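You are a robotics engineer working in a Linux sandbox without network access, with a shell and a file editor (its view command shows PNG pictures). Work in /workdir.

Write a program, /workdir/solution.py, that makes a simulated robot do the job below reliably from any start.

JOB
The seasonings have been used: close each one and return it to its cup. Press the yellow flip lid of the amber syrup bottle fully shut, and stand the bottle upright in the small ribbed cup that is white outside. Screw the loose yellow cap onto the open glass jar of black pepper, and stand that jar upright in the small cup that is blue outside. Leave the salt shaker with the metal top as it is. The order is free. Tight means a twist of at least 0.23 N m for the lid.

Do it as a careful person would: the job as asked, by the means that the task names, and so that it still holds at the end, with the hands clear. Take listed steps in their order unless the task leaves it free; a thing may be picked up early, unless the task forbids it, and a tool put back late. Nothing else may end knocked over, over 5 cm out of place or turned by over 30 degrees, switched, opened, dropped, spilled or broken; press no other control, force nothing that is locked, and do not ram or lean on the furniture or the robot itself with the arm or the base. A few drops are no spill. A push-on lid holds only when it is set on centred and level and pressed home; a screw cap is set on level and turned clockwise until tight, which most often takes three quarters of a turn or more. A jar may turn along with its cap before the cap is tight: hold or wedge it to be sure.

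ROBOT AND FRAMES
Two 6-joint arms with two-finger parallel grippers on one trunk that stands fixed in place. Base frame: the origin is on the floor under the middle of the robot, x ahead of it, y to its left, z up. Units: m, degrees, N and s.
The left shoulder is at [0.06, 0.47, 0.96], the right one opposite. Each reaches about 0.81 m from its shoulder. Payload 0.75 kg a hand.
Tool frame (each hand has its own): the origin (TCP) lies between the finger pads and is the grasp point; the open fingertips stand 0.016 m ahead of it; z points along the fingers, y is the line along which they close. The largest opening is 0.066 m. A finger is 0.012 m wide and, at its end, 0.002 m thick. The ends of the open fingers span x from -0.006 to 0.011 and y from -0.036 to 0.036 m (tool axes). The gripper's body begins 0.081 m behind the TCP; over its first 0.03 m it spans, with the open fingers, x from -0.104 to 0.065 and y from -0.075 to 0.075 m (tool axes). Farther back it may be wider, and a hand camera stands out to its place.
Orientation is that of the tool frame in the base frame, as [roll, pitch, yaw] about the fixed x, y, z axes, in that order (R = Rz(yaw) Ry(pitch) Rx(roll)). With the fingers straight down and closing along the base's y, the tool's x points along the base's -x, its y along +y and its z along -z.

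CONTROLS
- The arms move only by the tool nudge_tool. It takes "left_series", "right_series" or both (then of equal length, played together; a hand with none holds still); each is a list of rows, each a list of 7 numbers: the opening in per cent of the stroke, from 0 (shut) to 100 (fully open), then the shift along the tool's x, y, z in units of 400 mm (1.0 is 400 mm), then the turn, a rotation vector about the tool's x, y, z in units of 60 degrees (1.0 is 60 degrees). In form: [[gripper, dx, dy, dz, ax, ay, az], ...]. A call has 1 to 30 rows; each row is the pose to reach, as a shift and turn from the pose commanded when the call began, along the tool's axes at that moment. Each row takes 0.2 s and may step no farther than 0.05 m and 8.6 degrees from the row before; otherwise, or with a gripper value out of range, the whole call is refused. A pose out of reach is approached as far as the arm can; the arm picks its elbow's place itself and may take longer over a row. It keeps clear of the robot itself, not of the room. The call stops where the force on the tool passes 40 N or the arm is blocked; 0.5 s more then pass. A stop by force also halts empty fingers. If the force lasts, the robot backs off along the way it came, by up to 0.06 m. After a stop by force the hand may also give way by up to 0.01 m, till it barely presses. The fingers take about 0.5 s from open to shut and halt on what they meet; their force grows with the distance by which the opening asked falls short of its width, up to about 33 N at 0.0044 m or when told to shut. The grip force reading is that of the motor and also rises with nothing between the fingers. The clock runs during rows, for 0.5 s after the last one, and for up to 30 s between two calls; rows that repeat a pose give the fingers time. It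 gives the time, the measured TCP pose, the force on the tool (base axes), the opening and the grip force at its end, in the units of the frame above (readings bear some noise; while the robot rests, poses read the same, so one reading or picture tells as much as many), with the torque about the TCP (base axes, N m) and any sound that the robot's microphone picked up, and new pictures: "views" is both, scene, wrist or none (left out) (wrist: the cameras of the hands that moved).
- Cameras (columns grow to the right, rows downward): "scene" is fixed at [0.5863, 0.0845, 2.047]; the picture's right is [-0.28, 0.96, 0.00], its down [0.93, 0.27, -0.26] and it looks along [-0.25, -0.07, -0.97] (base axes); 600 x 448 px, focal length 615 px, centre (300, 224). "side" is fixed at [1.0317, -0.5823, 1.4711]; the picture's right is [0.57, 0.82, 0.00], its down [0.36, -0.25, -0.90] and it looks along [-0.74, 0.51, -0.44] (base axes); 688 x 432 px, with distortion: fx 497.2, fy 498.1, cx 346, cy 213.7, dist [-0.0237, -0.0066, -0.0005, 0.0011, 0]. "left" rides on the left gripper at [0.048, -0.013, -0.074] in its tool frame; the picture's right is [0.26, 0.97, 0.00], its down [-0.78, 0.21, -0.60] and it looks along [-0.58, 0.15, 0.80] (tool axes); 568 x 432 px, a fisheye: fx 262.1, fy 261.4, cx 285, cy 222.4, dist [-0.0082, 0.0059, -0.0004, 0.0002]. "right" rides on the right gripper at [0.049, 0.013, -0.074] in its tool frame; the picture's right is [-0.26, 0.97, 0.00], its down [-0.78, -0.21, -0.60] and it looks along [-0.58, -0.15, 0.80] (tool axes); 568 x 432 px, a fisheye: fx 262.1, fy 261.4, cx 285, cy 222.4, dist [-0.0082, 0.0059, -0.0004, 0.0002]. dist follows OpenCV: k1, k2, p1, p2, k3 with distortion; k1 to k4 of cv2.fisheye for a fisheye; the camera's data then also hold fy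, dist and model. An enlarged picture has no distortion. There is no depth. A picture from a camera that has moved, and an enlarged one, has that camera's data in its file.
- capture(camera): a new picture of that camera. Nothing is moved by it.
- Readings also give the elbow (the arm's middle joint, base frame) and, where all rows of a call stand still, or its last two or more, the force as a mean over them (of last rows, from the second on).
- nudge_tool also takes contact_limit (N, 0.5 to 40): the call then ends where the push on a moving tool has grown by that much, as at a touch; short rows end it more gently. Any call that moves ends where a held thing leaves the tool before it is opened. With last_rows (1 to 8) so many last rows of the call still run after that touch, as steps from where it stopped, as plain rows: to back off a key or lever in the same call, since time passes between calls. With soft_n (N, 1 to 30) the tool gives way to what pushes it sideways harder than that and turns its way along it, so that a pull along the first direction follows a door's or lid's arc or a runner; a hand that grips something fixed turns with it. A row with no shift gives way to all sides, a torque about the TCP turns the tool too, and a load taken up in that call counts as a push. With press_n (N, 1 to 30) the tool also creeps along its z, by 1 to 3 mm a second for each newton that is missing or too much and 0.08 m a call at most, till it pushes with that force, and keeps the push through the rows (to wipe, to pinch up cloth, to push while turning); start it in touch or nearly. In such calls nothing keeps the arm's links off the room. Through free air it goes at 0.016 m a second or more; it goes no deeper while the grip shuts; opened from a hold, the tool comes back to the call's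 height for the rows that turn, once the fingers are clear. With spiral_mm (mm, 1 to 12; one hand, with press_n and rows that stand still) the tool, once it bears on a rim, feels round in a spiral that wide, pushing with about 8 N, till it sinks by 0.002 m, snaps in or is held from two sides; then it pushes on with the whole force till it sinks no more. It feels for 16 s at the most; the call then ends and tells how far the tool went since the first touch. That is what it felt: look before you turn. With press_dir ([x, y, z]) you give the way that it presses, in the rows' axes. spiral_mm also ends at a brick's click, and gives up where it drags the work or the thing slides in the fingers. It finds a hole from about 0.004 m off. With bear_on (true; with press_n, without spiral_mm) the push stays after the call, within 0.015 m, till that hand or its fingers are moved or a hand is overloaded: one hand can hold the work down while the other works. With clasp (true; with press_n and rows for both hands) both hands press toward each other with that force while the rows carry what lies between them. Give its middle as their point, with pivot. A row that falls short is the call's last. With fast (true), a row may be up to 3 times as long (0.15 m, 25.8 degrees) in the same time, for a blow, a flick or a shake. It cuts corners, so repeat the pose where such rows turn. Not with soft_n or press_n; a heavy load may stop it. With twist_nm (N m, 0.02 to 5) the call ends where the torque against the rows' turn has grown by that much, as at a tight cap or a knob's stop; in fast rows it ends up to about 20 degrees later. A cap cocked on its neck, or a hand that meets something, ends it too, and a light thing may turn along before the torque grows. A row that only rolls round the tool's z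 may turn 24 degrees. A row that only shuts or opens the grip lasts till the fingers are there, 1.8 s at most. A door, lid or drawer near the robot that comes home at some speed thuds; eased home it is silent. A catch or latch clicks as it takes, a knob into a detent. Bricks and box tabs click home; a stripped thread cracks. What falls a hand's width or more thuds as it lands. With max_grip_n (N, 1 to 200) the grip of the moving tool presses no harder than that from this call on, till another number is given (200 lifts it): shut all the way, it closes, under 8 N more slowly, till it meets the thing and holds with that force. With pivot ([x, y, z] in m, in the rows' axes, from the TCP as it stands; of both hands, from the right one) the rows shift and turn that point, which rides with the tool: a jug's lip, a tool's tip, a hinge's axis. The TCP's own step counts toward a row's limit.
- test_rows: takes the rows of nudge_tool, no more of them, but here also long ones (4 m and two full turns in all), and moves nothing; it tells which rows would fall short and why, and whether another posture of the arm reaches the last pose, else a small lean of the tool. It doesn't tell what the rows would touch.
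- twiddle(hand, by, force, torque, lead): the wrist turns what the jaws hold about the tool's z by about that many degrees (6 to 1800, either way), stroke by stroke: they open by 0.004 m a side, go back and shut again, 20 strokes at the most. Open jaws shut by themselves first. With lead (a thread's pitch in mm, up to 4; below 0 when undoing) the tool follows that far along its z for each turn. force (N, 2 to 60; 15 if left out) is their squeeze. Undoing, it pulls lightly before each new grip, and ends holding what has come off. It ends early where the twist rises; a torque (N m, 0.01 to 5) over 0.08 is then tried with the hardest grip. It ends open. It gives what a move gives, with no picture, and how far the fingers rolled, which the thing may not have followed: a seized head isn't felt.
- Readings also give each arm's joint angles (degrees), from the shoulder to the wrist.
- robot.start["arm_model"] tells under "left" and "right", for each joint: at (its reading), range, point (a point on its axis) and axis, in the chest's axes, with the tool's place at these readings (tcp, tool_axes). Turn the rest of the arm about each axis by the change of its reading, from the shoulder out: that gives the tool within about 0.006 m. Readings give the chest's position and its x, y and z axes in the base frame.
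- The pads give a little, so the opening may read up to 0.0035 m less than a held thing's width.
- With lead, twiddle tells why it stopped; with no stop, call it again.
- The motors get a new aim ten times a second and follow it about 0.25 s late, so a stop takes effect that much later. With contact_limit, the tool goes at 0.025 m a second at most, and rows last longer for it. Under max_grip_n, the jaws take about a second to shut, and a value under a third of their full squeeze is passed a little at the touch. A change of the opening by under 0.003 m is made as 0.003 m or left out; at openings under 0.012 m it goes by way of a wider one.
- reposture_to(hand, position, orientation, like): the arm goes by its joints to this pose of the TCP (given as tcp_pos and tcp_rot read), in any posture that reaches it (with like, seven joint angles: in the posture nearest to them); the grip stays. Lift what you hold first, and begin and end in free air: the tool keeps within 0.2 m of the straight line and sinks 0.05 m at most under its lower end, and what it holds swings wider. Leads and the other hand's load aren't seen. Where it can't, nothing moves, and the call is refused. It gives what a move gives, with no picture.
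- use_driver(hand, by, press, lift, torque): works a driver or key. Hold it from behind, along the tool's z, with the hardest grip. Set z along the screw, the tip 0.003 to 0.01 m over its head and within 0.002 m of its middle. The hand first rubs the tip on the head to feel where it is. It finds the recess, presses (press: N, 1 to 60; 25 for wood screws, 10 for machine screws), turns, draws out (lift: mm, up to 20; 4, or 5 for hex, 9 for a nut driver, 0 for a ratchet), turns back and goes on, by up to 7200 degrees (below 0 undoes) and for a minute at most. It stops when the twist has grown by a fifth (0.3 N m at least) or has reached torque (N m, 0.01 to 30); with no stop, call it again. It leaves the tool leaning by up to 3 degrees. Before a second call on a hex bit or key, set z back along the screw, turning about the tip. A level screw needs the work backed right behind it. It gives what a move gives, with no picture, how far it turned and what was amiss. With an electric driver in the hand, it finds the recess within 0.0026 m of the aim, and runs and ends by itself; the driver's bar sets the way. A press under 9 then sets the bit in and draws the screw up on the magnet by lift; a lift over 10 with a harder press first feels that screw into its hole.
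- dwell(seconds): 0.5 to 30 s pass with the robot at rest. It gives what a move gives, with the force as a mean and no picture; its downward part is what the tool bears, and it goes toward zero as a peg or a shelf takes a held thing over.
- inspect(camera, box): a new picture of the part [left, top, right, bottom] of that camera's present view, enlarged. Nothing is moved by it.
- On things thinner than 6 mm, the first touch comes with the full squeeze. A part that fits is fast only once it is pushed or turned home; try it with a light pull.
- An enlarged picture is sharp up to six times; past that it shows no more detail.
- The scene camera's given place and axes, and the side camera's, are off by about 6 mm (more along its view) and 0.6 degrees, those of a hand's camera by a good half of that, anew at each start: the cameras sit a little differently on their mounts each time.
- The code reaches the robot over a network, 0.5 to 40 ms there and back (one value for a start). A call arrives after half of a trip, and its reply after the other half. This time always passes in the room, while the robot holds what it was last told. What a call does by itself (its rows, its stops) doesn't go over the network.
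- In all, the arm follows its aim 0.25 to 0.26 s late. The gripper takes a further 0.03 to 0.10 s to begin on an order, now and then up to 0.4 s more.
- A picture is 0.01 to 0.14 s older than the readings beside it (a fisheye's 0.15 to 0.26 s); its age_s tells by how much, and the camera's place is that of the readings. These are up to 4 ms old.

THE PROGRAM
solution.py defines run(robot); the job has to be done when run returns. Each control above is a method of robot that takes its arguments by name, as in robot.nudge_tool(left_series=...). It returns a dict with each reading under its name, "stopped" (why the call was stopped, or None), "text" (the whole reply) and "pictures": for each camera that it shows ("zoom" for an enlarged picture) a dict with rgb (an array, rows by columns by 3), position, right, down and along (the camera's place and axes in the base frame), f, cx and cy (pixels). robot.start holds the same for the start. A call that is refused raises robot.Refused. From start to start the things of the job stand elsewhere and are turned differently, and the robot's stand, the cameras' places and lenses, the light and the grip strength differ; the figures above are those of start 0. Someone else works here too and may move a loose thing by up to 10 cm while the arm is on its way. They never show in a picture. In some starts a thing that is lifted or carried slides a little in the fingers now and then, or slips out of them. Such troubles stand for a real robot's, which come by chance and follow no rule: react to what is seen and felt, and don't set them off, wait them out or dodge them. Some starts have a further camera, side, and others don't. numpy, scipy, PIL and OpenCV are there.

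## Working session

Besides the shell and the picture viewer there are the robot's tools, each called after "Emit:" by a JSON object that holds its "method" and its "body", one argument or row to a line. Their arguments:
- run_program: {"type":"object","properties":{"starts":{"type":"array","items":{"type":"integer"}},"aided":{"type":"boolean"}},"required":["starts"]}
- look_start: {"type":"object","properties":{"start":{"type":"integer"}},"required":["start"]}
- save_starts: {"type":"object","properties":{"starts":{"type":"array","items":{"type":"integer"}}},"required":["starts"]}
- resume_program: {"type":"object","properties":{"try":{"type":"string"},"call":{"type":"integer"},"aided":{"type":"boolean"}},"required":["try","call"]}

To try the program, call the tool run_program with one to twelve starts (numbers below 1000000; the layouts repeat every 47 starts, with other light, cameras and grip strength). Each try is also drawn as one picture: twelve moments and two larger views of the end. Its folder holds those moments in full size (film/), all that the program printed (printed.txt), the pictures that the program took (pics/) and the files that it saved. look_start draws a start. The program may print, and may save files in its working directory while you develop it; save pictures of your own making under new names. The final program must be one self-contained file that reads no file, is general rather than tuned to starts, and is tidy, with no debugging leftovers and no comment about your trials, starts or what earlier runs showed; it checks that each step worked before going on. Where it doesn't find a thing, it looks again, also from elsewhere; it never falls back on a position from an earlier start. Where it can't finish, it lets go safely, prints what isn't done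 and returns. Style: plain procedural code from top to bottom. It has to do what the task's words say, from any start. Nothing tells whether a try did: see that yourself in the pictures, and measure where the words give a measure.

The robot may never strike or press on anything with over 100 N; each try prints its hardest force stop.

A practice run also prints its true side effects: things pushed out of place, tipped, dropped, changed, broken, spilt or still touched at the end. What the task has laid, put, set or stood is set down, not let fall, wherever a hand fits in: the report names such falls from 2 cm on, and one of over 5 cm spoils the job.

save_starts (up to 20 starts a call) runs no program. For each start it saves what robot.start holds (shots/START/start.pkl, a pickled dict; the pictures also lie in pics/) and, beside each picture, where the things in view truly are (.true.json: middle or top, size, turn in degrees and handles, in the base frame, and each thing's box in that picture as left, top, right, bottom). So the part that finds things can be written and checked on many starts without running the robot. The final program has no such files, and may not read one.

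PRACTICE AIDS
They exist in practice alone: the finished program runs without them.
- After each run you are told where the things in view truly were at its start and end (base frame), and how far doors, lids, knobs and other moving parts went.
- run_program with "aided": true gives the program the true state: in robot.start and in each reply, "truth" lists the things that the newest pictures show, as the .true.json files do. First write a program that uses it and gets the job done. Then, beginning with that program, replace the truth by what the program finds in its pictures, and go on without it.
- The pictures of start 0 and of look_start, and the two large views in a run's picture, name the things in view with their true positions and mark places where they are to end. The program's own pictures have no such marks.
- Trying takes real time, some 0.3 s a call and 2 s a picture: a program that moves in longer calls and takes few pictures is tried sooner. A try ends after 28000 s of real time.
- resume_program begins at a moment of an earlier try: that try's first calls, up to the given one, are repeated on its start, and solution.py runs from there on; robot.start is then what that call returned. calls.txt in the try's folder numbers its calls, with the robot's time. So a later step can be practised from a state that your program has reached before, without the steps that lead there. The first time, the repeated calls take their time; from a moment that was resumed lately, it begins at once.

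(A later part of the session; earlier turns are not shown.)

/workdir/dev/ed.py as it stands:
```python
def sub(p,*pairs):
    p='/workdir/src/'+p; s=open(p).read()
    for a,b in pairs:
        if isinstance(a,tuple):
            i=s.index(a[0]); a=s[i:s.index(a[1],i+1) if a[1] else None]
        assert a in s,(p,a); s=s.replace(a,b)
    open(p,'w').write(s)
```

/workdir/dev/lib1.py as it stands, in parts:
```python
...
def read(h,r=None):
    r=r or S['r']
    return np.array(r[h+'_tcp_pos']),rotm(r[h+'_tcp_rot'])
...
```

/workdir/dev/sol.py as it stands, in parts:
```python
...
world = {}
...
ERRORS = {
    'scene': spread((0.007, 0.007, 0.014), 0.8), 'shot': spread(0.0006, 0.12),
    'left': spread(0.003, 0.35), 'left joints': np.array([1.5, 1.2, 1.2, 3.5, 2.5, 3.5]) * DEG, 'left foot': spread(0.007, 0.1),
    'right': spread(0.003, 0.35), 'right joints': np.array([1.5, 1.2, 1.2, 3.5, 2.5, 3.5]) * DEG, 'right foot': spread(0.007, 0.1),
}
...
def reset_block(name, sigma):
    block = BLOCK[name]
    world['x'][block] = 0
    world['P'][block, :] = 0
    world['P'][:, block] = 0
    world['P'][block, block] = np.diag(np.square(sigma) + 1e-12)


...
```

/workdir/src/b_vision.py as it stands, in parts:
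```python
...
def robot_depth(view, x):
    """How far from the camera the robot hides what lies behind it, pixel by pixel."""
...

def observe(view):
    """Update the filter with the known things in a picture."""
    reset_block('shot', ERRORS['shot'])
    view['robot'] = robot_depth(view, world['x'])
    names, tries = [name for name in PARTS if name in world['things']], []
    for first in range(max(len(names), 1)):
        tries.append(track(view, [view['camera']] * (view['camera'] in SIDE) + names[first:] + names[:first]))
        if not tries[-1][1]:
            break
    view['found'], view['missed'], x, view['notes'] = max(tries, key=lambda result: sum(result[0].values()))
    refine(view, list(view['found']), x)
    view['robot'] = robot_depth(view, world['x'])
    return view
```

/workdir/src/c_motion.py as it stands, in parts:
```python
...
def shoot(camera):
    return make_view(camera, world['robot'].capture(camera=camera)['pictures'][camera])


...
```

```bash
cd /workdir && cat src/c_motion.py src/d_task.py
```

```text
# ---------------------------------------------------------------- keeping clear

# Each thing as upright cylinders (radius, top), and as balls (height, radius) when it is carried.
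BULK = {'bottle': ((0.037, 0.115), (0.028, 0.14), (0.02, 0.178)), 'blue cup': ((0.045, 0.046),), 'white cup': ((0.045, 0.046),),
        'cap': ((0.02, 0.018),), 'jar': ((0.022, 0.1),), 'shaker': ((0.022, 0.09),)}


def cylinders(hand, spare):
    """The things that this hand does not carry, as rows of x, y, radius and top."""
    rows = [(0.0, 0.0, 0.04, 2.0)]
    for name in world['things']:
        if name not in spare and lineage(name)[-1] != hand:
            place = place_of(name)
            if name == 'lid':
                middle = apply(pose_of(name), PARTS[name][0])
                rows.append((*middle.mean(0)[:2], 0.02, middle[:, 2].max() + 0.003))
            else:
                rows += [(*place[:2], radius, place[2] + top) for radius, top in BULK[name]]
    return np.array(rows)


def discs_of(name, pose):
    """A thing at this pose as level discs: rows of x, y, z and radius."""
    heights = [0] + [top for _, top in BULK[name]]
    return np.array([(*apply(pose, (0, 0, height)), radius) for (radius, _), height in zip(BULK[name], heights)])


def load_of(hand):
    """What a hand carries, as discs in its tool frame."""
    names = [name for name in world['things'] if name in BULK and lineage(name)[-1] == hand]
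    return np.vstack([np.zeros((0, 4))] + [discs_of(name, inverse(pose_of(hand)) @ pose_of(name)) for name in names])


def surroundings(hand, spare=(), alone=False):
    """All that a moving hand has to keep clear of; alone, the other arm is taken to be out of the way."""
    other = OTHER[hand]
    centres, radii = arm_balls(other, true_joints(other), width_of(other))
    return {'cylinders': cylinders(hand, spare), 'other': (centres + (0, 0, 9 * alone), radii), 'load': load_of(hand),
            'opening': width_of(hand)}


def clearance(hand, joints, around, low=False):
    """The least gap of an arm and its load to their surroundings; low, fingers and load may near the counter."""
    centres, radii = arm_balls(hand, joints, around['opening'])
    x, y, radius, top = around['cylinders'].T
    beside = np.hypot(centres[:, :1] - x, centres[:, 1:2] - y) - radius
    floor = COUNTER + np.interp(centres[:, 0] + radii, (0.15, 0.22, 0.7, 0.74), (-0.08, 0, 0, 0.08))
    gaps = [np.min(np.hypot(np.maximum(beside, 0), np.maximum(centres[:, 2:] - top, 0)) - radii[:, None]),
            np.min((centres[:, 2] - radii - floor)[6 * low:])]
    if len(around['load']):
        discs, reach = apply(forward(hand, joints), around['load'][:, :3]), around['load'][:, 3]
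        beside = np.hypot(discs[:, :1] - x, discs[:, 1:2] - y) - radius - reach[:, None]
        gaps += [np.maximum(beside, discs[:, 2:] - top).min(), discs[:, 2].min() - COUNTER + low]
        centres, radii = np.r_[centres, discs], np.r_[radii, reach]
    others, sizes = around['other']
    return min(*gaps, np.min(np.linalg.norm(centres[:, None] - others, axis=2) - radii[:, None] - sizes))


def strain(hand, poses, around):
    """How ill these poses suit an arm: cramped, stretched or with a straight wrist; infinite if it cannot take them."""
    path = [np.zeros(6)]
    for pose in poses:
        path.append(joints_for(hand, pose, path[-1], 3 * DEG))
        if path[-1] is None:
            return np.inf
    path = np.array(path[1:])
    gap = min(clearance(hand, joints, around, low=True) for joints in path)
    if gap < 0.004 or np.ptp(path[:, 3]) > 70 * DEG or abs(path[:, 3]).max() > 140 * DEG:
        return np.inf
    return (3 * ramp(gap, 0.03, 0.004) ** 2 + 3 * ramp(path[:, 2].min(), 65 * DEG, 19 * DEG) ** 2
            + 3 * ramp(abs(path[:, 4]).min(), 25 * DEG, 0) ** 2 + abs(path[:, 3]).max() / 3)


# ---------------------------------------------------------------- moving

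# A joint at rest trails its aim by LAG, give or take BAND in the way that it last went.
PAD = np.array([0.003, 0, 0.007])
LAG = np.array([0, -0.9, 0.05, 0, -0.1, 0]) * DEG
BAND = np.array([0.1, 0.85, 0.38, 0.12, 0.13, 0.08]) * DEG
HOME = np.array([0, -20, 90, 0, 95, 0]) * DEG


class Trouble(Exception):
    """A step did not go as it should."""


def hand_pose(position, heading, tilt, roll=0):
    """A tool pose with the fingers tilted from straight down toward the heading."""
    return frame(position, turn(2, heading) @ turn(1, -tilt) @ np.diag([-1.0, 1, -1]) @ turn(2, roll))


def bearing(hand, position):
    offset = position[:2] - shoulder(hand)[:2]
    return np.arctan2(offset[1], offset[0])


def foot(hand):
    return frame(shoulder(hand)) @ twist(world['x'][BLOCK[hand + ' foot']]) @ frame(-shoulder(hand))


def true_joints(hand):
    pose, joints, _ = arm_state(hand)
    exact = backward(hand, pose, joints)
    exact = exact if exact is not None and abs(exact - joints).max() < 1.5 * DEG else joints
    return exact + world['x'][BLOCK[hand + ' joints']]


def joints_for(hand, pose, near=np.zeros(6), margin=0):
    """The true joint angles for a true tool pose; None if the arm cannot get there."""
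    joints = backward(hand, inverse(foot(hand)) @ pose, near)
    if joints is None:
        return None
    read = joints - world['x'][BLOCK[hand + ' joints']]
    return joints if np.all((LIMITS[0] + margin < read) & (read < LIMITS[1] - margin)) else None


def between(start, end, step):
    """Poses along the straight way from one pose to another."""
    spin = Rotation.from_matrix(start[:3, :3].T @ end[:3, :3]).as_rotvec()
    shift = end[:3, 3] - start[:3, 3]
    count = int(max(np.linalg.norm(shift), 0.12 * np.linalg.norm(spin)) / step + 1)
    return [shifted(start @ twist((0, 0, 0, *spin * k / count)), shift * k / count) for k in range(1, count + 1)]


def call(control, **arguments):
    reply = getattr(world['robot'], control)(**arguments)
    world['reading'] = reply
    return reply


def nudge(hand, rows, **options):
    """Play rows of shifts and turns; a stop is a trouble unless the options ask for one."""
    series = [[float(world['grip'][hand]), *(row[:3] / 0.4).tolist(), *(row[3:] / (60 * DEG)).tolist()] for row in rows]
    reply = call('nudge_tool', **{hand + '_series': series}, **options)
    if reply['stopped'] or 'press_n' in options:
        world['slack'][hand] = -LAG
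    if reply['stopped'] and not options:
        raise Trouble(f"the {hand} arm was stopped: {reply['stopped']}")
    return reply


def play(hand, path, rest=1, bearing_down=0):
    """Take the arm through these true joint angles, taking up the slack of each joint that turns round."""
    offsets, heard = world['x'][BLOCK[hand + ' joints']], ''
    while path:
        start = last = true_joints(hand) - offsets
        origin = previous = forward(hand, start + LAG + world['slack'][hand])
        rows, slack = [], BAND * (0, bearing_down, 0, 0, 0, 0)
        while path and len(rows) < 24:
            joints, path = path[0] - offsets, path[1:]
            moving = abs(joints - last) > 0.08 * DEG
            slack = np.where(moving, np.sign(joints - last) * BAND, slack)
            last = np.where(moving, joints, last)
            aim = forward(hand, last + LAG + slack)
            step = untwist(inverse(previous) @ aim)
            count = int(max(np.linalg.norm(step.reshape(2, 3), axis=1) / (0.045, 8 * DEG))) + 1
            rows += [untwist(inverse(origin) @ previous @ twist(step * k / count)) for k in range(1, count + 1)]
            previous = aim
        heard += nudge(hand, rows + rows[-1:] * min(rest * (not path), 30 - len(rows)))['text']
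        world['slack'][hand] = np.clip(slack + last + offsets - true_joints(hand), -BAND, BAND)
    return heard


def glide(hand, *poses, step=0.008, rest=1):
    """Move the tool in straight lines through these poses."""
    path, start = [true_joints(hand)], pose_of(hand)
    for end in poses:
        for pose in between(start, end, step):
            path.append(joints_for(hand, pose, path[-1], -2 * DEG))
            if path[-1] is None:
                raise Trouble(f'the {hand} arm does not reach')
        start = end
    return play(hand, path[1:], rest)


def settle(hand, pose, within, tries=8):
    """Creep to a pose, sparing the joints that stick most; tell whether the tool, or its load's foot, got this near."""
    point = np.r_[load_of(hand)[:, :3], [PAD]][0]

    def miss(joints):
        tool = foot(hand) @ forward(hand, joints)
        shift, spin = apply(tool, point) - apply(pose, point), untwist(tool @ inverse(pose))[3:]
        return np.r_[shift * (1, 1, 0.5), spin * (0.045, 0.045, 0.02)]

    for _ in range(tries):
        joints = true_joints(hand)
        error = miss(joints)
        if np.linalg.norm(error) < within:
            break
        slopes = np.array([miss(joints + 1e-6 * axis) - error for axis in np.eye(6)]).T / 1e-6
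        for free in ((1, 0, 0, 1, 1, 1), (1, 0, 1, 1, 1, 1)):
            step = -np.linalg.lstsq(np.r_[slopes * free, 0.004 * np.eye(6)], np.r_[error, np.zeros(6)], rcond=None)[0]
            if np.linalg.norm(error + slopes @ step) < 0.6 * within and abs(step).max() < 3 * DEG:
                play(hand, [joints + step], rest=2)
                break
        else:
            glide(hand, pose, rest=2)
    return np.linalg.norm(miss(true_joints(hand))) < within


def joint_steps(start, end, step):
    count = int(np.max(abs(end - start) * (0.6, 0.6, 0.5, 0.25, 0.25, 0.22)) / step + 1)
    return list(np.linspace(start, end, count + 1)[1:])


def route(hand, goal, gap):
    """Joint angles along a clear way to the goal, on which a load stays upright."""
    around, start = surroundings(hand), true_joints(hand)
    tightest = min(clearance(hand, start, around), clearance(hand, goal, around))
    gap = min(gap, tightest - 0.2 * abs(tightest))
    upright = forward(hand, start)[2, :3]
    chance = np.random.default_rng(0)
    for attempt in range(600):
        stops = [start]
        wide = min(0.03 + 0.001 * attempt, 0.25)
        for share in () if attempt == 0 else (0.5,) if attempt % 2 else (0.15, 0.85):
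            pose = forward(hand, start + (goal - start) * share)
            shift = wide * chance.uniform((-1, -1, 0), (0.5, 1, 0.5 if len(around['load']) else 1))
            stops.append(joints_for(hand, foot(hand) @ shifted(pose, shift), start + (goal - start) * share, 3 * DEG))
        if any(stop is None for stop in stops):
            continue
        stops.append(goal)
        path = [joints for a, b in zip(stops, stops[1:]) for joints in joint_steps(a, b, 0.022)]
        if all(clearance(hand, joints, around) >= gap
               and (not len(around['load']) or forward(hand, joints)[2, :3] @ upright > np.cos(12 * DEG)) for joints in path[::-1]):
            return path
    raise Trouble(f'no clear way for the {hand} arm')


def travel(hand, goal, gap=0.025):
    """Go to a pose, or to joint angles, by a clear way."""
    if goal.ndim == 2:
        goal = joints_for(hand, goal)
    if goal is None:
        raise Trouble(f'the {hand} arm does not reach')
    if abs(goal - true_joints(hand)).max() > 2.5 * DEG or goal is not HOME:
        play(hand, route(hand, goal, gap))


def press(hand, force, rows=6, roll=0, **options):
    """Let the tool sink straight down until it presses with this force, rolling it clockwise if asked."""
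    rows = np.outer(np.arange(1, rows + 1) / rows, (0, 0, 0, 0, 0, roll))
    return nudge(hand, rows, press_n=force, press_dir=(-pose_of(hand)[2, :3]).tolist(), **options)


def set_grip(hand, width, rest=2, bearing_down=0):
    """Open or shut the fingers to this width while the arm stays put; give the width that they come to."""
    world['grip'][hand] = np.clip(100 * width / STROKE, 0, 100)
    play(hand, [true_joints(hand)], rest, bearing_down)
    return width_of(hand)


def shoot(camera):
    return make_view(camera, world['robot'].capture(camera=camera)['pictures'][camera])


def look(camera, view=None):
    """Update the filter with a new picture and give what it shows; what is not in its place is sought around it."""
    if camera in SIDE:
        loosen(camera + ' joints', np.full(6, 0.06 * DEG))
    view = observe(view or shoot(camera))
    for name in view['missed']:
        if name in BULK and not world['things'][name]['parent'] and detect([view], name, place_of(name)):
            view['found'][name] = 1
    return view['found']


# ---------------------------------------------------------------- finding the things

# Places above the counter to look from, for the left hand: the tool's position, its heading and its tilt.
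LOOKOUTS = [((0.37, 0.36, 1.19), -10, 20), ((0.36, 0.20, 1.19), -50, 30), ((0.34, 0.10, 1.19), -15, 22)]
FURTHER_LOOKOUTS = [((0.36, 0.54, 1.15), 5, 25), ((0.50, 0.40, 1.17), -25, 25), ((0.48, 0.22, 1.19), -35, 25),
                    ((0.42, 0.02, 1.19), -45, 30)]


def forget(name):
    for rider in riders(name):
        del world['things'][rider]


def identify(views):
    """Find the things in these pictures, first those with a telling colour; forget those that are gone."""
    for view in views:
        observe(view)
    close = [view for view in views if view['camera'] in SIDE]
    for name in BULK:
        if name in world['things'] and not world['things'][name]['parent'] and name not in world['done']:
            if sum(name in view['found'] for view in views) < sum(name in view['missed'] for view in views):
                forget(name)
    for name in ('bottle', 'cap', 'blue cup', 'white cup', 'jar', 'shaker'):
        if name not in world['things'] and not (name == 'cap' and 'cap on' in world['done']) and detect(close, name):
            for view in views:
                observe(view)


def look_from(lookouts):
    views = []
    for hand, side in SIDE.items():
        for position, heading, tilt in lookouts:
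            travel(hand, hand_pose(np.multiply(position, (1, side, 1)), side * heading * DEG, tilt * DEG), 0.04)
            views.append(shoot(hand))
        travel(hand, HOME)
    return views


def counter_edge(views):
    """How far ahead the counter surely begins: at the straight edge that the views show, else at the nearest thing."""
    nearest = min((place_of(name)[0] - BULK[name][0][0] for name in BULK if name in world['things']), default=0.5)
    ahead = np.arange(0.23, max(nearest, 0.23) + 0.01, 0.002)
    lines = np.stack(np.meshgrid(ahead, np.arange(-0.6, 0.6, 0.01), COUNTER, indexing='ij'), -1)[:, :, 0]
    total = weight = 0
    for view in views:
        points = apply(inverse(camera_pose(view, world['x'])), lines)
        places, distances = pixels(view, points), np.linalg.norm(points, axis=2)
        along = np.gradient(places, axis=1)
        layer = np.rint(np.arctan2(along[..., 0], -along[..., 1]) * 16 / np.pi).astype(int) % 16
        seen = (sample(view['robot'], places) > distances) & (points[..., 2] > 0.3 * distances)
        scores = (sample(view['edges'], places, layer) * seen).sum(1) / np.maximum(seen.sum(1), 1)
        shown = ramp(seen.sum(1), 10, 30)
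        total, weight = total + maximum_filter1d(scores, 5) * shown, weight + shown
    scores = total / np.maximum(weight, 1.5)
    return ahead[scores > 0.85 * scores.max()].max() if scores.max() > 0.4 else nearest


def survey():
    """Look the counter over with all cameras, and again from elsewhere if a thing is not found."""
    for hand in SIDE:
        travel(hand, HOME)
    scene = observe(shoot('scene'))
    for name in ('bottle', 'cap', 'blue cup'):
        if name not in world['things'] and not world['done']:
            detect([scene], name)
    views = [scene]
    for lookouts in (LOOKOUTS, FURTHER_LOOKOUTS):
        views += look_from(lookouts)
        identify(views)
        if all(name in world['things'] for name in BULK):
            break
    world['edge'] = counter_edge(views)


def need(*names):
    for name in names:
        if name not in world['things']:
            raise Trouble(f'the {name} cannot be found')


def confirm(camera, name, planned):
    """Make sure in a new picture that a thing is still about where the plan has it."""
    if not set(riders(name)) & set(look(camera)):
        raise Trouble(f'the {name} is not where it was')
    if np.linalg.norm(place_of(name) - planned[:3, 3]) > 0.015:
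        raise Trouble(f'the {name} has moved')


def cheapest(options, complaint):
    cost, *choice = min(options, key=lambda option: option[0], default=(np.inf,))
    if cost == np.inf:
        raise Trouble(complaint)
    return choice
```

```bash
cd /workdir && cat src/e_lid.py src/f_carry.py
```

```text
# ---------------------------------------------------------------- the flip lid

def lid_opening():
    return -untwist(inverse(pose_of('bottle')) @ pose_of('lid'))[3]


def lid_stroke(rotation):
    """Poses in which the shut fingers push the lid down, and how far the fingertip has to stand off it."""
    edges = finger(1, 0, FINGER)
    edges = np.vstack([np.linspace(edges[i], edges[j], 24) for i, j in ((1, 9), (3, 11), (0, 4), (2, 6))])
    edges = np.r_[edges, edges * (1, -1, 1)] @ rotation.T
    tip = rotation @ (0.006, 0, 0.0168)
    poses, worst = [], 0
    for opening in np.linspace(lid_opening() + 12 * DEG, 0, 13):
        lid = pose_of('bottle') @ lid_pose(opening)
        position = apply(lid, (0, -0.027, 0.0095)) - tip
        x, y, z = apply(inverse(lid), edges + position).T
        off = np.max(0.0095 - z[np.hypot(x, y + 0.0195) < 0.021])
        poses.append(frame(position + off * lid[:3, 2], rotation))
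        worst = max(worst, off)
    return poses, worst


def plan_lid():
    """The hand and its rotation that suit best for shutting the lid."""
    options = []
    for hand in SIDE:
        around = dict(surroundings(hand, ('bottle', 'lid'), alone=True), opening=0)
        for tilt in range(10, 81, 10):
            for swing in range(-60, 61, 20):
                rotation = hand_pose(UP, bearing(hand, place_of('bottle')) + swing * DEG, tilt * DEG)[:3, :3]
                poses, off = lid_stroke(rotation)
                cost = strain(hand, [shifted(poses[0], 0.035 * UP), *poses[::4], shifted(poses[-1], -0.02 * UP)], around)
                options.append((cost + off / 0.01 + tilt / 60 + abs(swing) / 60, hand, rotation))
    return cheapest(options, 'neither hand reaches the lid')


def measure_lid(hand):
    """How far the lid stands open in a new picture."""
    del world['things']['lid']
    view, scores = observe(shoot(hand)), {}
    for opening in np.arange(0, 151, 10) * DEG:
        put_thing('lid', lid_pose(opening), spread(0.0002, (2, 0.1, 0.1)), 'bottle')
        scores[opening] = search(view, 'lid', world['x'], world['P'])[0]
    put_thing('lid', lid_pose(max(scores, key=scores.get)), spread(0.0002, (4, 0.1, 0.1)), 'bottle')
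    if 'lid' not in observe(view)['found']:
        raise Trouble('the bottle is not where it was')
    return lid_opening()


def shut_lid():
    need('bottle')
    hand, rotation = plan_lid()
    planned = pose_of('bottle')
    travel(hand, shifted(lid_stroke(rotation)[0][0], 0.035 * UP), 0.015)
    confirm(hand, 'bottle', planned)
    set_grip(hand, 0)
    settle(hand, shifted(lid_stroke(rotation)[0][0], 0.02 * UP), 0.003)
    confirm(hand, 'bottle', planned)
    poses = lid_stroke(rotation)[0]
    settle(hand, poses[0], 0.003)
    heard = glide(hand, *poses[1:], step=0.004)
    for force in (8, 14, 20):
        heard += press(hand, force, 8)['text']
        if 'click' in heard:
            break
    settle(hand, shifted(poses[-1], 0.025 * UP), 0.008)
    set_grip(hand, STROKE)
    loosen('bottle', spread((0.002, 0.002, 0), (0, 0, 2)))
    if measure_lid(hand) > (8 if 'click' in heard else 3) * DEG:
        raise Trouble('the lid has not shut')
    put_thing('lid', lid_pose(0), spread(0.0002, 0.1), 'bottle')



# ---------------------------------------------------------------- picking and placing

# The height at which each thing is gripped, its width there, and how far the hand backs off to be clear of it.
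GRIPS = {'bottle': (0.159, 0.039, 0.055), 'jar': (0.059, 0.042, 0.055), 'cap': (0.012, 0.038, 0.038)}


# How far each thing may hang askew between the pads (degrees).
ASKEW = {'bottle': 5, 'jar': 1, 'cap': 0.5}


def backed(pose, distance):
    return pose @ frame((0, 0, -distance))


def back_off(hand, name):
    set_grip(hand, STROKE)
    settle(hand, backed(pose_of(hand), GRIPS[name][2]), 0.008)


def grip_pose(name, place, heading, tilt):
    """The pose of a hand that grips a thing which stands at this place."""
    return hand_pose(place + GRIPS[name][0] * UP, heading, tilt) @ frame(-PAD * (name != 'cap', 1, 1))


def room_for(hand, *names):
    """The surroundings of an empty, open hand that is to work on these things."""
    spare = [rider for name in names for rider in riders(name)]
    return dict(surroundings(hand, spare, alone=True), opening=STROKE, load=())


def stance(hand, name, place, tilt, lift, around):
    """The cost and heading of the best way to grip a thing at a place, to lift it and to back off from it."""
    best = np.inf, 0
    for swing in sorted(np.arange(-90, 91, 15) * DEG, key=abs):
        if abs(swing) < best[0]:
            heading = bearing(hand, place) + swing
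            pose = grip_pose(name, place, heading, tilt)
            best = min(best, (strain(hand, [pose, backed(pose, GRIPS[name][2]), shifted(pose, lift * UP)], around) + abs(swing), heading))
    return best


def carrying(name, goal, lift):
    """The ways of carrying a thing to a place: their cost, the hand, its tilt and its heading at the pick."""
    options = []
    for hand in SIDE:
        around = room_for(hand, name)
        for tilt in np.arange(0, 51 if name == 'cap' else 91, 10) * DEG:
            cost, heading = stance(hand, name, place_of(name), tilt, 0.03, around)
            if cost < np.inf:
                cost += stance(hand, name, goal, tilt, lift, around)[0] + abs(tilt - (name != 'cap') * 30 * DEG)
                options.append((cost, hand, tilt, heading))
    return [option for option in options if option[0] < np.inf]


def reach_round(hand, name, heading, tilt):
    """Bring the open fingers round a thing, guided by the hand's camera."""
    planned = pose_of(name)
    travel(hand, backed(grip_pose(name, place_of(name), heading, tilt), GRIPS[name][2]))
    for back, within in ((0.025, 0.004), (0, 0.002)):
        confirm(hand, name, planned)
        settle(hand, backed(grip_pose(name, place_of(name), heading, tilt), back), within)
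    confirm(hand, name, planned)


def fits(hand, name):
    return abs(width_of(hand) - GRIPS[name][1]) < 0.006


def clamp(hand, name):
    set_grip(hand, 0, rest=6, bearing_down=0.5)
    if not fits(hand, name):
        raise Trouble(f'the fingers did not get the {name}')


def grasp(hand, name, heading, tilt):
    """Grip a thing and note how it sits in the fingers: still on its floor, but squared up between the pads."""
    reach_round(hand, name, heading, tilt)
    clamp(hand, name)
    standing = pose_of(name)
    put_thing(name, inverse(pose_of(hand)) @ standing, spread(0.002, 4), hand)
    ahead = unit(np.cross(pose_of(hand)[:3, 1], UP))
    constrain(lambda x: np.array([pose_of(name, x)[:3, 2] @ ahead, pose_of(name, x)[2, 3] - standing[2, 3]]), (0.2 * DEG, 0.0003))
    centre(hand, name)


def centre(hand, name):
    """Tell the filter that a held thing lies midway between the fingers and square to them."""
    def off_centre(x):
        held = inverse(pose_of(hand, x)) @ pose_of(name, x)
        return np.array([apply(held, GRIPS[name][0] * UP)[1], held[1, 2]])
    constrain(off_centre, (0.0003, ASKEW[name] * DEG))


def standing_pose(hand, name, place, heading):
    """The pose of a hand in which what it holds stands upright at a place."""
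    held = inverse(pose_of(hand)) @ pose_of(name)
    up = held[:3, 2]
    left = unit((0, 1, 0) - up * up[1])
    rotation = turn(2, heading) @ np.array([np.cross(left, up), left, up])
    return frame(place - rotation @ held[:3, 3], rotation)


def measure_hold(hand, name):
    """Measure anew how a thing sits in the fingers, where it may have slid or swung; give what the camera shows."""
    view = observe(shoot(hand))
    x, covariance, best = world['x'], world['P'], (-1,)
    for doubt, handicap in ((spread(0.001, ASKEW[name] / 5), 0), (spread(0.005, ASKEW[name] / 5), 0.06), (spread(0.005, 5), 0.12)):
        world['x'], world['P'] = x, covariance.copy()
        loosen(name, doubt)
        centre(hand, name)
        score = search(view, name, world['x'], world['P'])[0] - handicap
        view['notes'].append(f'{score:.2f}')
        best = max(best, (score, world['x'], world['P']), key=lambda trial: trial[0])
    world['x'], world['P'] = best[1:]
    return look(hand, view)


def check_hold(hand, name):
    found = measure_hold(hand, name) if fits(hand, name) else {}
    if name not in found:
        raise Trouble(f'the {name} has slipped')
    return found


def pick(name, options):
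    """Pick a thing up in the best of these ways; give the hand."""
    hand, tilt, heading = cheapest(options, f'neither hand can carry the {name}')
    travel(OTHER[hand], HOME)
    grasp(hand, name, heading, tilt)
    loosen(hand + ' joints', np.full(6, 0.15 * DEG))
    loosen(name, spread(0.0005, ASKEW[name] / 3))
    settle(hand, shifted(pose_of(hand), 0.03 * UP), 0.008)
    check_hold(hand, name)
    return hand


def leaving(hand, name, place, height, *spare):
    """The cost and heading of the best way to stand a held thing at a place."""
    tilt = np.arcsin(np.clip(-pose_of(hand)[:3, 0] @ pose_of(name)[:3, 2], -1, 1))
    return stance(hand, name, place, tilt, height, room_for(hand, name, *spare))


def hover(hand, name, place, height, *spare):
    """Bring a held thing upright to this height above a place; give the hand's heading."""
    heading, = cheapest([leaving(hand, name, place, height, *spare)], f'the {name} cannot be brought to its place')
    travel(hand, standing_pose(hand, name, place + height * UP, heading), 0.02)
    return heading


def release(hand, name, floor):
    """Open the fingers and back off from a thing that stands at this height."""
    pose = pose_of(name)
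    stand(name, frame((*pose[:2, 3], floor), turn(2, np.arctan2(pose[1, 0], pose[0, 0]))), 0.004)
    back_off(hand, name)


def lower(hand, name, place, heading):
    """Lower a held thing straight onto a place until something bears it; tell whether it got down."""
    glide(hand, standing_pose(hand, name, place + 0.005 * UP, heading), step=0.004)
    for _ in range(4):
        height = place_of(name)[2]
        press(hand, 3)
        if height - place_of(name)[2] < 0.001:
            return abs(place_of(name)[2] - place[2]) < 0.008
    return False


def free_places(name, gap):
    """Places on the counter where a thing would stand this far from all others."""
    x, y, radius, _ = cylinders(None, riders(name)).T
    places = [np.array([ahead, aside, COUNTER]) for ahead in np.arange(world['edge'] + 0.04, 0.62, 0.02)
              for aside in np.arange(-0.44, 0.45, 0.02)]
    return [place for place in places if np.min(np.hypot(x - place[0], y - place[1]) - radius) > BULK[name][0][0] + gap]


def set_down(hand, name, place):
    """Stand a held thing on the counter."""
    heading = hover(hand, name, place, 0.03)
    measure_hold(hand, name)
    look('scene')
    if not any(np.linalg.norm(free - place) < 0.015 for free in free_places(name, 0.01)):
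        raise Trouble(f'the place for the {name} is taken')
    settle(hand, standing_pose(hand, name, place + 0.02 * UP, heading), 0.004)
    if not lower(hand, name, place, heading):
        raise Trouble(f'the {name} does not come to stand')
    release(hand, name, COUNTER)
    confirm(hand, name, pose_of(name))


def move_to(name, places):
    """Carry a thing to the first of these places that a hand can take it to; tell whether there is one."""
    for place in places:
        options = carrying(name, place, 0.03)
        if options:
            hand = pick(name, options)
            set_down(hand, name, place)
            travel(hand, HOME)
            return True
    return False


def floor_of(cup):
    return place_of(cup) + CUP_FLOOR * UP


def stow(name, cup):
    """Stand a thing in its cup."""
    need(name, cup)
    hand = pick(name, carrying(name, floor_of(cup), 0.066))
    for _ in range(4):
        planned = place_of(cup)
        heading = hover(hand, name, floor_of(cup), 0.066)
        if cup not in {**check_hold(hand, name), **look('scene')}:
            raise Trouble(f'the {cup} is not where it was')
        if np.linalg.norm(place_of(cup) - planned) > 0.015:
            continue
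        for _ in range(2):
            settle(hand, standing_pose(hand, name, floor_of(cup) + 0.052 * UP, heading), 0.0015)
            check_hold(hand, name)
            look('scene')
            if np.linalg.norm((place_of(name) - place_of(cup))[:2]) < 0.002:
                break
        if np.linalg.norm(place_of(cup) - planned) > 0.015:
            continue
        if lower(hand, name, floor_of(cup), heading):
            release(hand, name, floor_of(cup)[2])
            if name not in look(hand) or np.linalg.norm(place_of(name) - floor_of(cup)) > 0.024:
                raise Trouble(f'the {name} is not in its cup')
            travel(hand, HOME)
            return
        settle(hand, standing_pose(hand, name, floor_of(cup) + 0.066 * UP, heading), 0.008)
        loosen(cup, spread((0.005, 0.005, 0), 0))
    raise Trouble(f'the {name} does not go into its cup')
```

```bash
cd /workdir && cat src/g_cap.py src/h_run.py; cat dev/build.sh dev/harness.py dev/mock.py
```

```text
# ---------------------------------------------------------------- the screw cap

# One hand holds the jar from the side while the other turns the cap from above, a stroke at a time.
HOLD_TILT, SWEEP = 80 * DEG, 120 * DEG
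SNUG, TIGHT = 0.2, 0.42


def holding(hand, place):
    """The cost and heading of the best way to hold the jar at a place."""
    return stance(hand, 'jar', place, HOLD_TILT, 0, room_for(hand, 'jar', 'cap'))


def turning(hand, place, held_from):
    """The cost and first heading of the best stroke on which the hand's camera stays off the holding hand."""
    around, options = room_for(hand, 'jar', 'cap'), []
    for heading in held_from + np.arange(-10, 131, 20) * DEG:
        poses = [grip_pose('cap', place + SEAT * UP, heading - back, 0) for back in np.linspace(0, SWEEP, 5)]
        cost = strain(hand, [backed(poses[0], GRIPS['cap'][2])] + poses, around)
        options.append((cost + abs(wrap(heading - SWEEP / 2 - bearing(hand, place))) / 2, heading))
    return min(options)


def capping(hand, place):
    """The ways for a hand to carry the cap to the top of the jar, if that stood at this place."""
    options = []
    for tilt in np.arange(0, 41, 10) * DEG:
        cost, heading = stance(hand, 'cap', place_of('cap'), tilt, 0.03, room_for(hand, 'cap'))
        if cost < np.inf:
            cost += stance(hand, 'cap', place + SEAT * UP, tilt, 0.045, room_for(hand, 'cap', 'jar'))[0]
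            options.append((cost + 3 * tilt, hand, tilt, heading))
    return [option for option in options if option[0] < np.inf]


def work_cost(hand, place):
    """How ill a place for the jar suits, if this hand is to turn the cap."""
    if np.linalg.norm((place - shoulder(hand))[:2]) > 0.56:
        return np.inf
    cost, held_from = holding(OTHER[hand], place)
    if cost < np.inf:
        cost += turning(hand, place, held_from)[0]
    if cost < np.inf and 'cap on' not in world['done']:
        cost += min(capping(hand, place), default=(5,))[0]
    return cost


def place_jar():
    """See to it that the jar stands where both hands can work on it; give the hand that is to turn the cap."""
    need('jar', 'cap')
    staying = min(work_cost(hand, place_of('jar')) for hand in SIDE)
    places = free_places('jar', 0.035)
    costs = [min(work_cost(hand, place) for hand in SIDE) if abs(place[1]) < 0.3 else np.inf for place in places]
    move_to('jar', [places[index] for index in np.argsort(costs)[:8] if costs[index] + 1.5 < staying])
    return cheapest([(work_cost(hand, place_of('jar')), hand) for hand in SIDE], 'there is no room to cap the jar')[0]


def hold_jar(hand):
    if world['things']['jar']['parent'] != hand:
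        heading, = cheapest([holding(hand, place_of('jar'))], f'the {hand} hand cannot hold the jar')
        grasp(hand, 'jar', heading, HOLD_TILT)


def cap_on_jar():
    """Where the cap is as seen from the jar's foot."""
    return (inverse(pose_of('jar')) @ pose_of('cap'))[:3, 3]


def put_cap_on():
    hand = place_jar()
    holder = OTHER[hand]
    if not capping(hand, place_of('jar')):
        handy = place_of('jar') + (0.03, 0.1 * SIDE[hand], 0)
        move_to('cap', sorted(free_places('cap', 0.045), key=lambda place: np.linalg.norm(place - handy))[:20])
    pick('cap', capping(hand, place_of('jar')))
    heading = hover(hand, 'cap', place_of('jar') + SEAT * UP, 0.045, 'jar')
    check_hold(hand, 'cap')
    hold_jar(holder)
    for _ in range(3):
        for height, within in ((0.02, 0.004), (0.01, 0.002), (0.005, 0.001)):
            settle(hand, standing_pose(hand, 'cap', apply(pose_of('jar'), (RIM + height) * UP), heading), within)
            check_hold(hand, 'cap')
            look(holder)
        glide(hand, standing_pose(hand, 'cap', apply(pose_of('jar'), (RIM - 0.004) * UP), heading), step=0.002)
        press(hand, 3)
        for options in ({}, {'spiral_mm': 3}):
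            if cap_on_jar()[2] > SEAT + 0.003:
                press(hand, 4, **options)
        check_hold(hand, 'cap')
        look(holder)
        if cap_on_jar()[2] < SEAT + 0.005 and np.linalg.norm(cap_on_jar()[:2]) < 0.005:
            put_thing('cap', frame(SEAT * UP), spread((0.0005, 0.0005, 0.002), 1), 'jar')
            back_off(hand, 'cap')
            confirm(holder, 'cap', pose_of('cap'))
            return
    raise Trouble('the cap does not go onto the jar')


def tighten(hand):
    """Wind the gripped cap on by small steps; tell whether the twist got well past tight."""
    for _ in range(20):
        twist_now = nudge(hand, [np.array([0, 0, 0, 0, 0, 2.5 * DEG])] * 3)[hand + '_moment'][2]
        if twist_now > TIGHT:
            return True
    return False


def screw_cap():
    """Turn the cap clockwise, stroke by stroke, until it is snug, and then tighten it."""
    holder = world['things']['jar']['parent'] or OTHER[place_jar()]
    hand = OTHER[holder]
    hold_jar(holder)
    held_from = np.arctan2(pose_of(holder)[1, 2], pose_of(holder)[0, 2])
    heading, = cheapest([turning(hand, place_of('jar'), held_from)], f'the {hand} hand cannot turn the cap')
    reach_round(hand, 'cap', heading, 0)
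    wound, snug, tight = true_joints(hand)[5], False, False
    for _ in range(12):
        clamp(hand, 'cap')
        tight = snug and tighten(hand)
        if tight:
            break
        if not snug:
            reply = press(hand, 3, 20, SWEEP, twist_nm=SNUG)
        snug = not snug and ('torque' in (reply['stopped'] or '') or reply[hand + '_moment'][2] > SNUG)
        set_grip(hand, 0.054)
        joints = true_joints(hand)
        play(hand, joint_steps(joints, np.r_[joints[:5], wound], 0.03))
        confirm(hand, 'cap', pose_of('cap'))
        settle(hand, grip_pose('cap', place_of('cap'), heading, 0), 0.002)
    back_off(hand, 'cap')
    loosen('cap', spread((0, 0, 0.002), 2))
    confirm(holder, 'cap', pose_of('cap'))
    if not tight:
        raise Trouble('the cap does not get tight')
    travel(hand, HOME)
    release(holder, 'jar', COUNTER)
    confirm(holder, 'jar', pose_of('jar'))
    travel(holder, HOME)


# ---------------------------------------------------------------- the job

def park(hand, name):
    """Stand what a hand still holds where it is, or else at the nearest free place."""
    if place_of(name)[2] < COUNTER + CUP_FLOOR + 0.004:
        return release(hand, name, COUNTER)
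    for place in sorted(free_places(name, 0.04), key=lambda place: np.linalg.norm(place - place_of(name)))[:60]:
        if leaving(hand, name, place, 0.03)[0] < 3:
            return set_down(hand, name, place)
    raise Trouble(f'there is no place to put the {name}')


def free_hands():
    """Put down whatever is held, and withdraw both arms."""
    for hand in SIDE:
        for name in [name for name, thing in world['things'].items() if thing['parent'] == hand]:
            if fits(hand, name):
                park(hand, name)
            else:
                forget(name)
        set_grip(hand, STROKE)
        if clearance(hand, true_joints(hand), surroundings(hand)) < 0.01:
            back_off(hand, 'cap')
        travel(hand, HOME)


# Each step with its name, what it does and what it has to follow.
STEPS = [('lid', shut_lid, None),
         ('bottle', lambda: stow('bottle', 'white cup'), 'lid'),
         ('cap on', put_cap_on, None),
         ('cap', screw_cap, 'cap on'),
         ('jar', lambda: stow('jar', 'blue cup'), 'cap')]
UNDONE = {'lid': "the bottle's lid is not shut", 'bottle': 'the bottle is not in the white cup',
          'cap': "the jar's cap is not tight", 'jar': 'the jar is not in the blue cup'}


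def run(robot):
    begin(robot)
    failures, ready = {name: 0 for name, _, _ in STEPS}, False
    while True:
        open_steps = [(name, step) for name, step, after in STEPS
                      if name not in world['done'] and failures[name] < 4 and (after is None or after in world['done'])]
        if not open_steps:
            break
        name, step = open_steps[0]
        try:
            if not ready:
                free_hands()
                survey()
                ready = True
            step()
            world['done'].add(name)
        except (Trouble, robot.Refused) as trouble:
            print(f'Starting afresh: {trouble}')
            failures[name] += 1
            ready = False
    try:
        free_hands()
    except (Trouble, robot.Refused) as trouble:
        print(f'Cannot withdraw: {trouble}')
    for name, complaint in UNDONE.items():
        if name not in world['done']:
            print(f'Not done: {complaint}')
#!/bin/bash
cd /workdir; cat src/[a-z]_*.py > dev/sol.py
"""Development wrapper: logs calls, draws overlays, keeps checkpoints."""
import sys,pickle,time,traceback,os,copy
sys.path.insert(0,'/workdir/dev')
import numpy as np,cv2
import sol
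from sol import *
from off import draw,true_poses,NAMES
np.set_printoptions(precision=1,suppress=True,linewidth=220)
H={'n':0,'T':{},'log':[],'f':None,'pic':0}
def say(*a):
    print('[%d]'%H['n'],*a,file=H['f'],flush=True)
def fmt(v,k=1,p=1): return '('+' '.join('%.*f'%(p,a*k) for a in v)+')'
class Spy:
    def __init__(s,r): s._r=r; s.start=r.start; s.Refused=r.Refused
    def __getattr__(s,k):
        f=getattr(s._r,k)
        def g(**a):
            r=f(**a); H['n']+=1
            if 'truth' in r: H['truth']=r['truth']; true_poses(r['truth'],H['T'])
            H['log'].append((k,a,{x:y for x,y in r.items() if x not in('truth',)}))
            if 'left_tcp_pos' in r:
                sol.world['reading']=r
                h=a.get('hand') or ('left' if 'left_series' in a else 'right')
                o=' '.join(f'{x}={y}' for x,y in a.items() if 'series' not in x and x not in('hand','press_dir'))
                P=sol.pose_of(h); head=r['text'].split('\n'); extra=[l for l in head if not l.startswith(('left','right','chest','time','taken'))]
                say(k[:5],h[0],len(a.get(h+'_series',[])),o or '',fmt(P[:3,3],1000),'F',fmt(r[h+'_ft_force'],1,0),'Mz',r[h+'_moment'][2],'j6 %d'%r[h+'_joint angles'][-1],'w%.1f'%(1000*r[h+'_gripper_width']),' | '.join(e for e in extra if not e.startswith('stopped:')).replace('the commanded pose is now the measured one','')[:300])
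            return r
        return g
def errors(names=None):
    out=''
    for n in names or sol.world['things']:
        if n in H['T'] and not sol.world['things'][n]['parent']:
            e=(sol.place_of(n)-H['T'][n][:3,3])*1000; out+=' %s%s'%(n[:2],fmt(e[:2]))
    return out
MID={'bottle':0.083,'jar':0.05,'cap':0.009}
def held_errors():
    if 'truth' not in H: return ''
    W=sol.world['things']; L=H['truth']['things'] if isinstance(H['truth'],dict) else H['truth']
    off=[(sol.place_of(n)-H['T'][n][:3,3])[:2] for n in W if n in H['T'] and not W[n]['parent']]
    off=np.r_[np.median(off,0),0] if off else np.zeros(3); out=''
    for t in L:
        n=NAMES.get(t['name'])
        if n in MID and n in W and 'centre' in t and (W[n]['parent'] or t.get('tilt',0)>1):
            P=sol.pose_of(n); out+=' HELD %s%s tilt %.0f/%d'%(n,fmt(apply(P,MID[n]*UP)-t['centre']-off,1000,0),np.arccos(min(1,P[2,2]))/DEG,t.get('tilt',0))
    return out
_observe=sol.observe; _detect=sol.detect; _make=sol.make_view
def make_view(c,p):
    v=_make(c,p); v['n']=H['n']; return v
def observe(v):
    t=time.time(); _observe(v)
    say('LOOK',v['n'],v['camera'],' '.join(v['notes']).replace(' cup','').replace('0.','.'),'| err',errors(),held_errors())
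    cv2.imwrite(H.get('dir','.')+'/o_%03d_%s.jpg'%(v['n'],v['camera']),draw(v,v['found']))
    return v
def detect(views,name,*a):
    views[-1]['notes']=[]; t=time.time(); r=_detect(views,name,*a)
    say('DETECT',name,r,' '.join(views[-1]['notes']),errors([name]) if r else '','%.1fs'%(time.time()-t)); return r
sol.observe=observe; sol.detect=detect; sol.make_view=make_view
def checkpoint(tag):
    pickle.dump((H['n'],{k:v for k,v in sol.world.items() if k!='robot'},H['T']),open('cp_%s.pkl'%tag,'wb')); say('CHECKPOINT',tag)
def restore(robot,path):
    H['n'],w,H['T']=pickle.load(open(path,'rb')); sol.world.update(w,robot=robot,reading=robot.start)
def go(robot,f):
    H['f']=open('log.txt','w'); spy=Spy(robot); H['log'].append(('start',{},robot.start))
    if 'truth' in robot.start: true_poses(robot.start['truth'],H['T'])
    sol.print=lambda *a:(print(*a),say('PRINT',*a))
    try: f(spy)
    except Exception: traceback.print_exc(limit=-3,file=sys.stdout); say(traceback.format_exc())
    pickle.dump((H['log'],H['T']),open('log.pkl','wb')); H['f'].close()
def offline(run,tag):
    """Load a checkpoint with the reading that went with it."""
    import types
    L,T=pickle.load(open(f'/workdir/runs/{run}/log.pkl','rb'))
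    H['f']=sys.stdout; H['n'],w,H['T']=pickle.load(open(f'/workdir/runs/{run}/cp_{tag}.pkl','rb'))
    sol.world.update(w); return L

def tru(name):
    L=H['truth']['things'] if isinstance(H['truth'],dict) else H['truth']
    t=[t for t in L if NAMES.get(t['name'])==name and 'centre' in t]
    return (fmt(t[0]['centre'],1000,0)+' yaw %d tilt %d'%(t[0].get('yaw',0),t[0].get('tilt',0))) if t else '-'
def rep(*names):
    for n in names:
        P=sol.pose_of(n); say('  EST',n,fmt(apply(P,(0,0,{'bottle':0.083,'jar':0.05,'cap':0.009}.get(n,0.023))),1000),'up',fmt(P[:2,2],1/DEG),'TRUE',tru(n))

def traced(module,name):
    f=getattr(module,name)
    def g(*a,**k):
        say('>>',name,*[x if isinstance(x,str) else '%.0f'%(x/DEG) for x in a if isinstance(x,(str,float))]); r=f(*a,**k)
        if name in('measure_lid',): say('   =',r/DEG)
        return r
    setattr(module,name,g)
for _n in ('survey','free_hands','grasp','hover','lower','release','set_down','measure_lid','park','reach_round','move_to'): traced(sol,_n)
def _step(name,f):
    def g():
        say('STEP',name); checkpoint('%s_%d'%(name.replace(' ',''),H['n'])); f()
    return g
sol.STEPS[:]=[(n,_step(n,f),a) for n,f,a in sol.STEPS]
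import sys,time,warnings; warnings.simplefilter('ignore'); sys.path.insert(0,'/workdir/dev')
from off import *
LAY=pickle.load(open('/workdir/dev/layouts.pkl','rb'))
EDGE={}
def setq(hand,q):
    P=forward(hand,q); R=world['reading']
    R[hand+'_tcp_pos']=P[:3,3]; R[hand+'_tcp_rot']=Rotation.from_matrix(P[:3,:3]).as_euler('xyz',degrees=True)
    R[hand+'_joint angles']=np.insert(q/DEG*SIGNS[hand],2,0)
LOG=[]
def play(hand,path,rest=1,bearing_down=0):
    if path: setq(hand,path[-1]-world['x'][BLOCK[hand+' joints']])
    return 'click'
def set_grip(hand,w,rest=2,bearing_down=0):
    if w==0:
        for n in GRIPS:
            if n in world['things'] and np.linalg.norm(apply(pose_of(n),GRIPS[n][0]*UP)-apply(pose_of(hand),PAD))<0.008: w=GRIPS[n][1]
    world['reading'][hand+'_gripper_width']=w; return w
def press(hand,force,rows=6,roll=0,**o):
    held=[n for n,t in world['things'].items() if t['parent']==hand]
    if held:
        n=held[0]; p=place_of(n); z=COUNTER
        for c,h in (('white cup',CUP_FLOOR),('blue cup',CUP_FLOOR),('jar',SEAT)):
            if c!=n and np.linalg.norm((place_of(c)-p)[:2])<0.02 and p[2]>COUNTER+h-0.003: z=max(z,COUNTER+h)
        glide(hand,shifted(pose_of(hand),(z-p[2])*UP))
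    return {'text':'click','stopped':'torque' if roll else None}
sol.play=play; sol.set_grip=set_grip; sol.press=press
sol.look=lambda c:{n:1 for n in world['things']}
sol.measure_lid=lambda h:0
sol.constrain=lambda *a:None
_ch=sol.cheapest
def ch(options,complaint):
    r=_ch(options,complaint); LOG.append('%.1f'%min(o[0] for o in options)); return r
sol.cheapest=ch
_pick=sol.pick
def pick(name,options):
    o=min(options,key=lambda o:o[0],default=None)
    if o: LOG.append('[%s %s%d]'%(name,o[1][0],round(o[2]/DEG)))
    return _pick(name,options)
sol.pick=pick
_hold=sol.hold_jar
def hold(h):
    if world['things']['jar']['parent']!=h: LOG.append('hold %s@%.2f,%.2f'%(h[0],*place_of('jar')[:2]))
    _hold(h)
sol.hold_jar=hold
def one(s,jitter=None):
    r=pickle.load(open(f'/workdir/shots/{s}/start.pkl','rb')); start(r); world['reading']=dict(r)
    e,T=LAY[s]; T=dict(T); e=min((0.292,0.338,0.382),key=lambda a:abs(a-e-0.004)) if s!=6 else 0.338
    fill={'blue cup':(0.5,0.42),'white cup':(0.5,-0.3),'cap':(0.5,0.12),'shaker':(0.55,-0.42)}
    for n in fill:
        if n not in T: T[n]=frame((*fill[n],COUNTER))
    if jitter is not None:
        n=jitter.choice(['bottle','jar','cap','blue cup','white cup'])
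        while True:
            a=jitter.uniform(0,7); p=T[n][:3,3]+jitter.uniform(0.04,0.1)*np.array([np.cos(a),np.sin(a),0])
            if p[0]>e+BULK[n][0][0] and all(m==n or np.linalg.norm(p-T[m][:3,3])>BULK[n][0][0]+BULK[m][0][0]+0.02 for m in T): break
        T[n]=frame(p,T[n][:3,:3]); LOG.append('%s->%.2f,%.2f'%(n,*p[:2]))
    for n,p in T.items(): stand(n,p,0.001)
    put_thing('lid',lid_pose(80*DEG),spread(0.001,1),'bottle'); world['edge']=e
    for h in SIDE: setq(h,HOME)
    ok=True
    for name,step,_ in STEPS:
        try: step(); world['done'].add(name)
        except Trouble as t: LOG.append(f'** {name}: {t}'); ok=False; break
    return ok
if __name__=='__main__':
    args=sys.argv[1:]; jit=args and args[0].startswith('j')
    for s in [int(a) for a in args[bool(jit):]] or range(47):
        LOG.clear(); t=time.time(); one(s,np.random.default_rng(s+1000*int(args[0][1:])) if jit else None); print(s,' '.join(LOG),'%.0fs'%(time.time()-t),flush=True)
```

```bash
cd /workdir && cat dev/ed.py dev/brief.py dev/exp.py solution.py && python - <<'E'
import sys; sys.path.insert(0,'dev')
from ed import sub
sub('src/b_vision.py',
('''def observe(view):
    """Update the filter with the known things in a picture."""
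    reset_block('shot', ERRORS['shot'])
    view['robot'] = robot_depth(view, world['x'])
''','''def take_up(view):
    """Make ready to match things in this picture."""
    reset_block('shot', ERRORS['shot'])
    view['robot'] = robot_depth(view, world['x'])
    return view


def observe(view):
    """Update the filter with the known things in a picture."""
    take_up(view)
'''))
sub('src/f_carry.py',
('''    view = observe(shoot(hand))
    x, covariance''','''    view = take_up(shoot(hand))
    x, covariance'''),
('''        view['notes'].append(f'{score:.2f}')
''',''),
('''0.038, 0.038)}


# How far''','''0.038, 0.038)}
# How far'''))
s=open('src/e_lid.py').read().rstrip('\n')+'\n'; open('src/e_lid.py','w').write(s)
s=open('dev/mock.py').read()
s=s.replace("sol.measure_lid=lambda h:0","sol.measure_lid=lambda h:0\nsol.measure_hold=lambda h,n:{n:1 for n in world['things']}\nsol.tighten=lambda h:True")
s=s.replace("return {'text':'click','stopped':'torque' if roll else None}","return {'text':'click','stopped':'torque' if roll else None}")
open('dev/mock.py','w').write(s)
E
bash dev/build.sh; timeout 250 python dev/mock.py 0 15 31 41
```

```text
def sub(p,*pairs):
    p='/workdir/src/'+p; s=open(p).read()
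    for a,b in pairs:
        if isinstance(a,tuple):
            i=s.index(a[0]); a=s[i:s.index(a[1],i+1) if a[1] else None]
        assert a in s,(p,a); s=s.replace(a,b)
    open(p,'w').write(s)
import sys,re,glob
# brief view of logs: steps, troubles, sounds, stops
for d in sys.argv[1:]:
    print('==',d.split('/')[-1]); last=''
    out=[]
    for l in open(d+'/log.txt'):
        l=l.rstrip()
        if re.search(r'STEP|PRINT|heard|stopped|Error|File "|>> (grasp|park|move_to)|   =',l):
            out.append(re.sub(r' +',' ',re.sub(r'F \(.*?\) ','',l))[:170].replace('stopped in row','stop').replace('the torque grew by the amount asked','torque').replace('>> ','').replace('STEP ','#'))
    print(' ; '.join(out))
import harness,sol
def f(robot): sol.run(robot)
import sys
sys.path.insert(0,'/workdir/dev')
def run(robot):
    import harness, exp
    harness.go(robot,exp.f)Traceback (most recent call last):
  File "<stdin>", line 3, in <module>
  File "/workdir/dev/ed.py", line 2, in sub
    p='/workdir/src/'+p; s=open(p).read()
                           ~~~~^^^
FileNotFoundError: [Errno 2] No such file or directory: '/workdir/src/src/b_vision.py'
Traceback (most recent call last):
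  File "/workdir/dev/mock.py", line 68, in <module>
    LOG.clear(); t=time.time(); one(s,np.random.default_rng(s+1000*int(args[0][1:])) if jit else None); print(s,' '.join(LOG),'%.0fs'%(time.time()-t),flush=True)
                                ~~~^^^^^^^^^^^^^^^^^^^^^^^^^^^^^^^^^^^^^^^^^^^^^^^^^^^^^^^^^^^^^^^^^^^
  File "/workdir/dev/mock.py", line 62, in one
    try: step(); world['done'].add(name)
         ~~~~^^
  File "/workdir/dev/sol.py", line 1505, in <lambda>
    ('bottle', lambda: stow('bottle', 'white cup'), 'lid'),
                       ~~~~^^^^^^^^^^^^^^^^^^^^^^^
  File "/workdir/dev/sol.py", line 1312, in stow
    hand = pick(name, carrying(name, floor_of(cup), 0.066))
  File "/workdir/dev/mock.py", line 38, in pick
    return _pick(name,options)
  File "/workdir/dev/sol.py", line 1236, in pick
    check_hold(hand, name)
    ~~~~~~~~~~^^^^^^^^^^^^
  File "/workdir/dev/sol.py", line 1222, in check_hold
    found = measure_hold(hand, name) if fits(hand, name) else {}
            ~~~~~~~~~~~~^^^^^^^^^^^^
  File "/workdir/dev/sol.py", line 1208, in measure_hold
    view = observe(shoot(hand))
                   ~~~~~^^^^^^
  File "/workdir/dev/sol.py", line 920, in shoot
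    return make_view(camera, world['robot'].capture(camera=camera)['pictures'][camera])
                             ^^^^^^^^^^^^^^^^^^^^^^
AttributeError: 'types.SimpleNamespace' object has no attribute 'capture'
```

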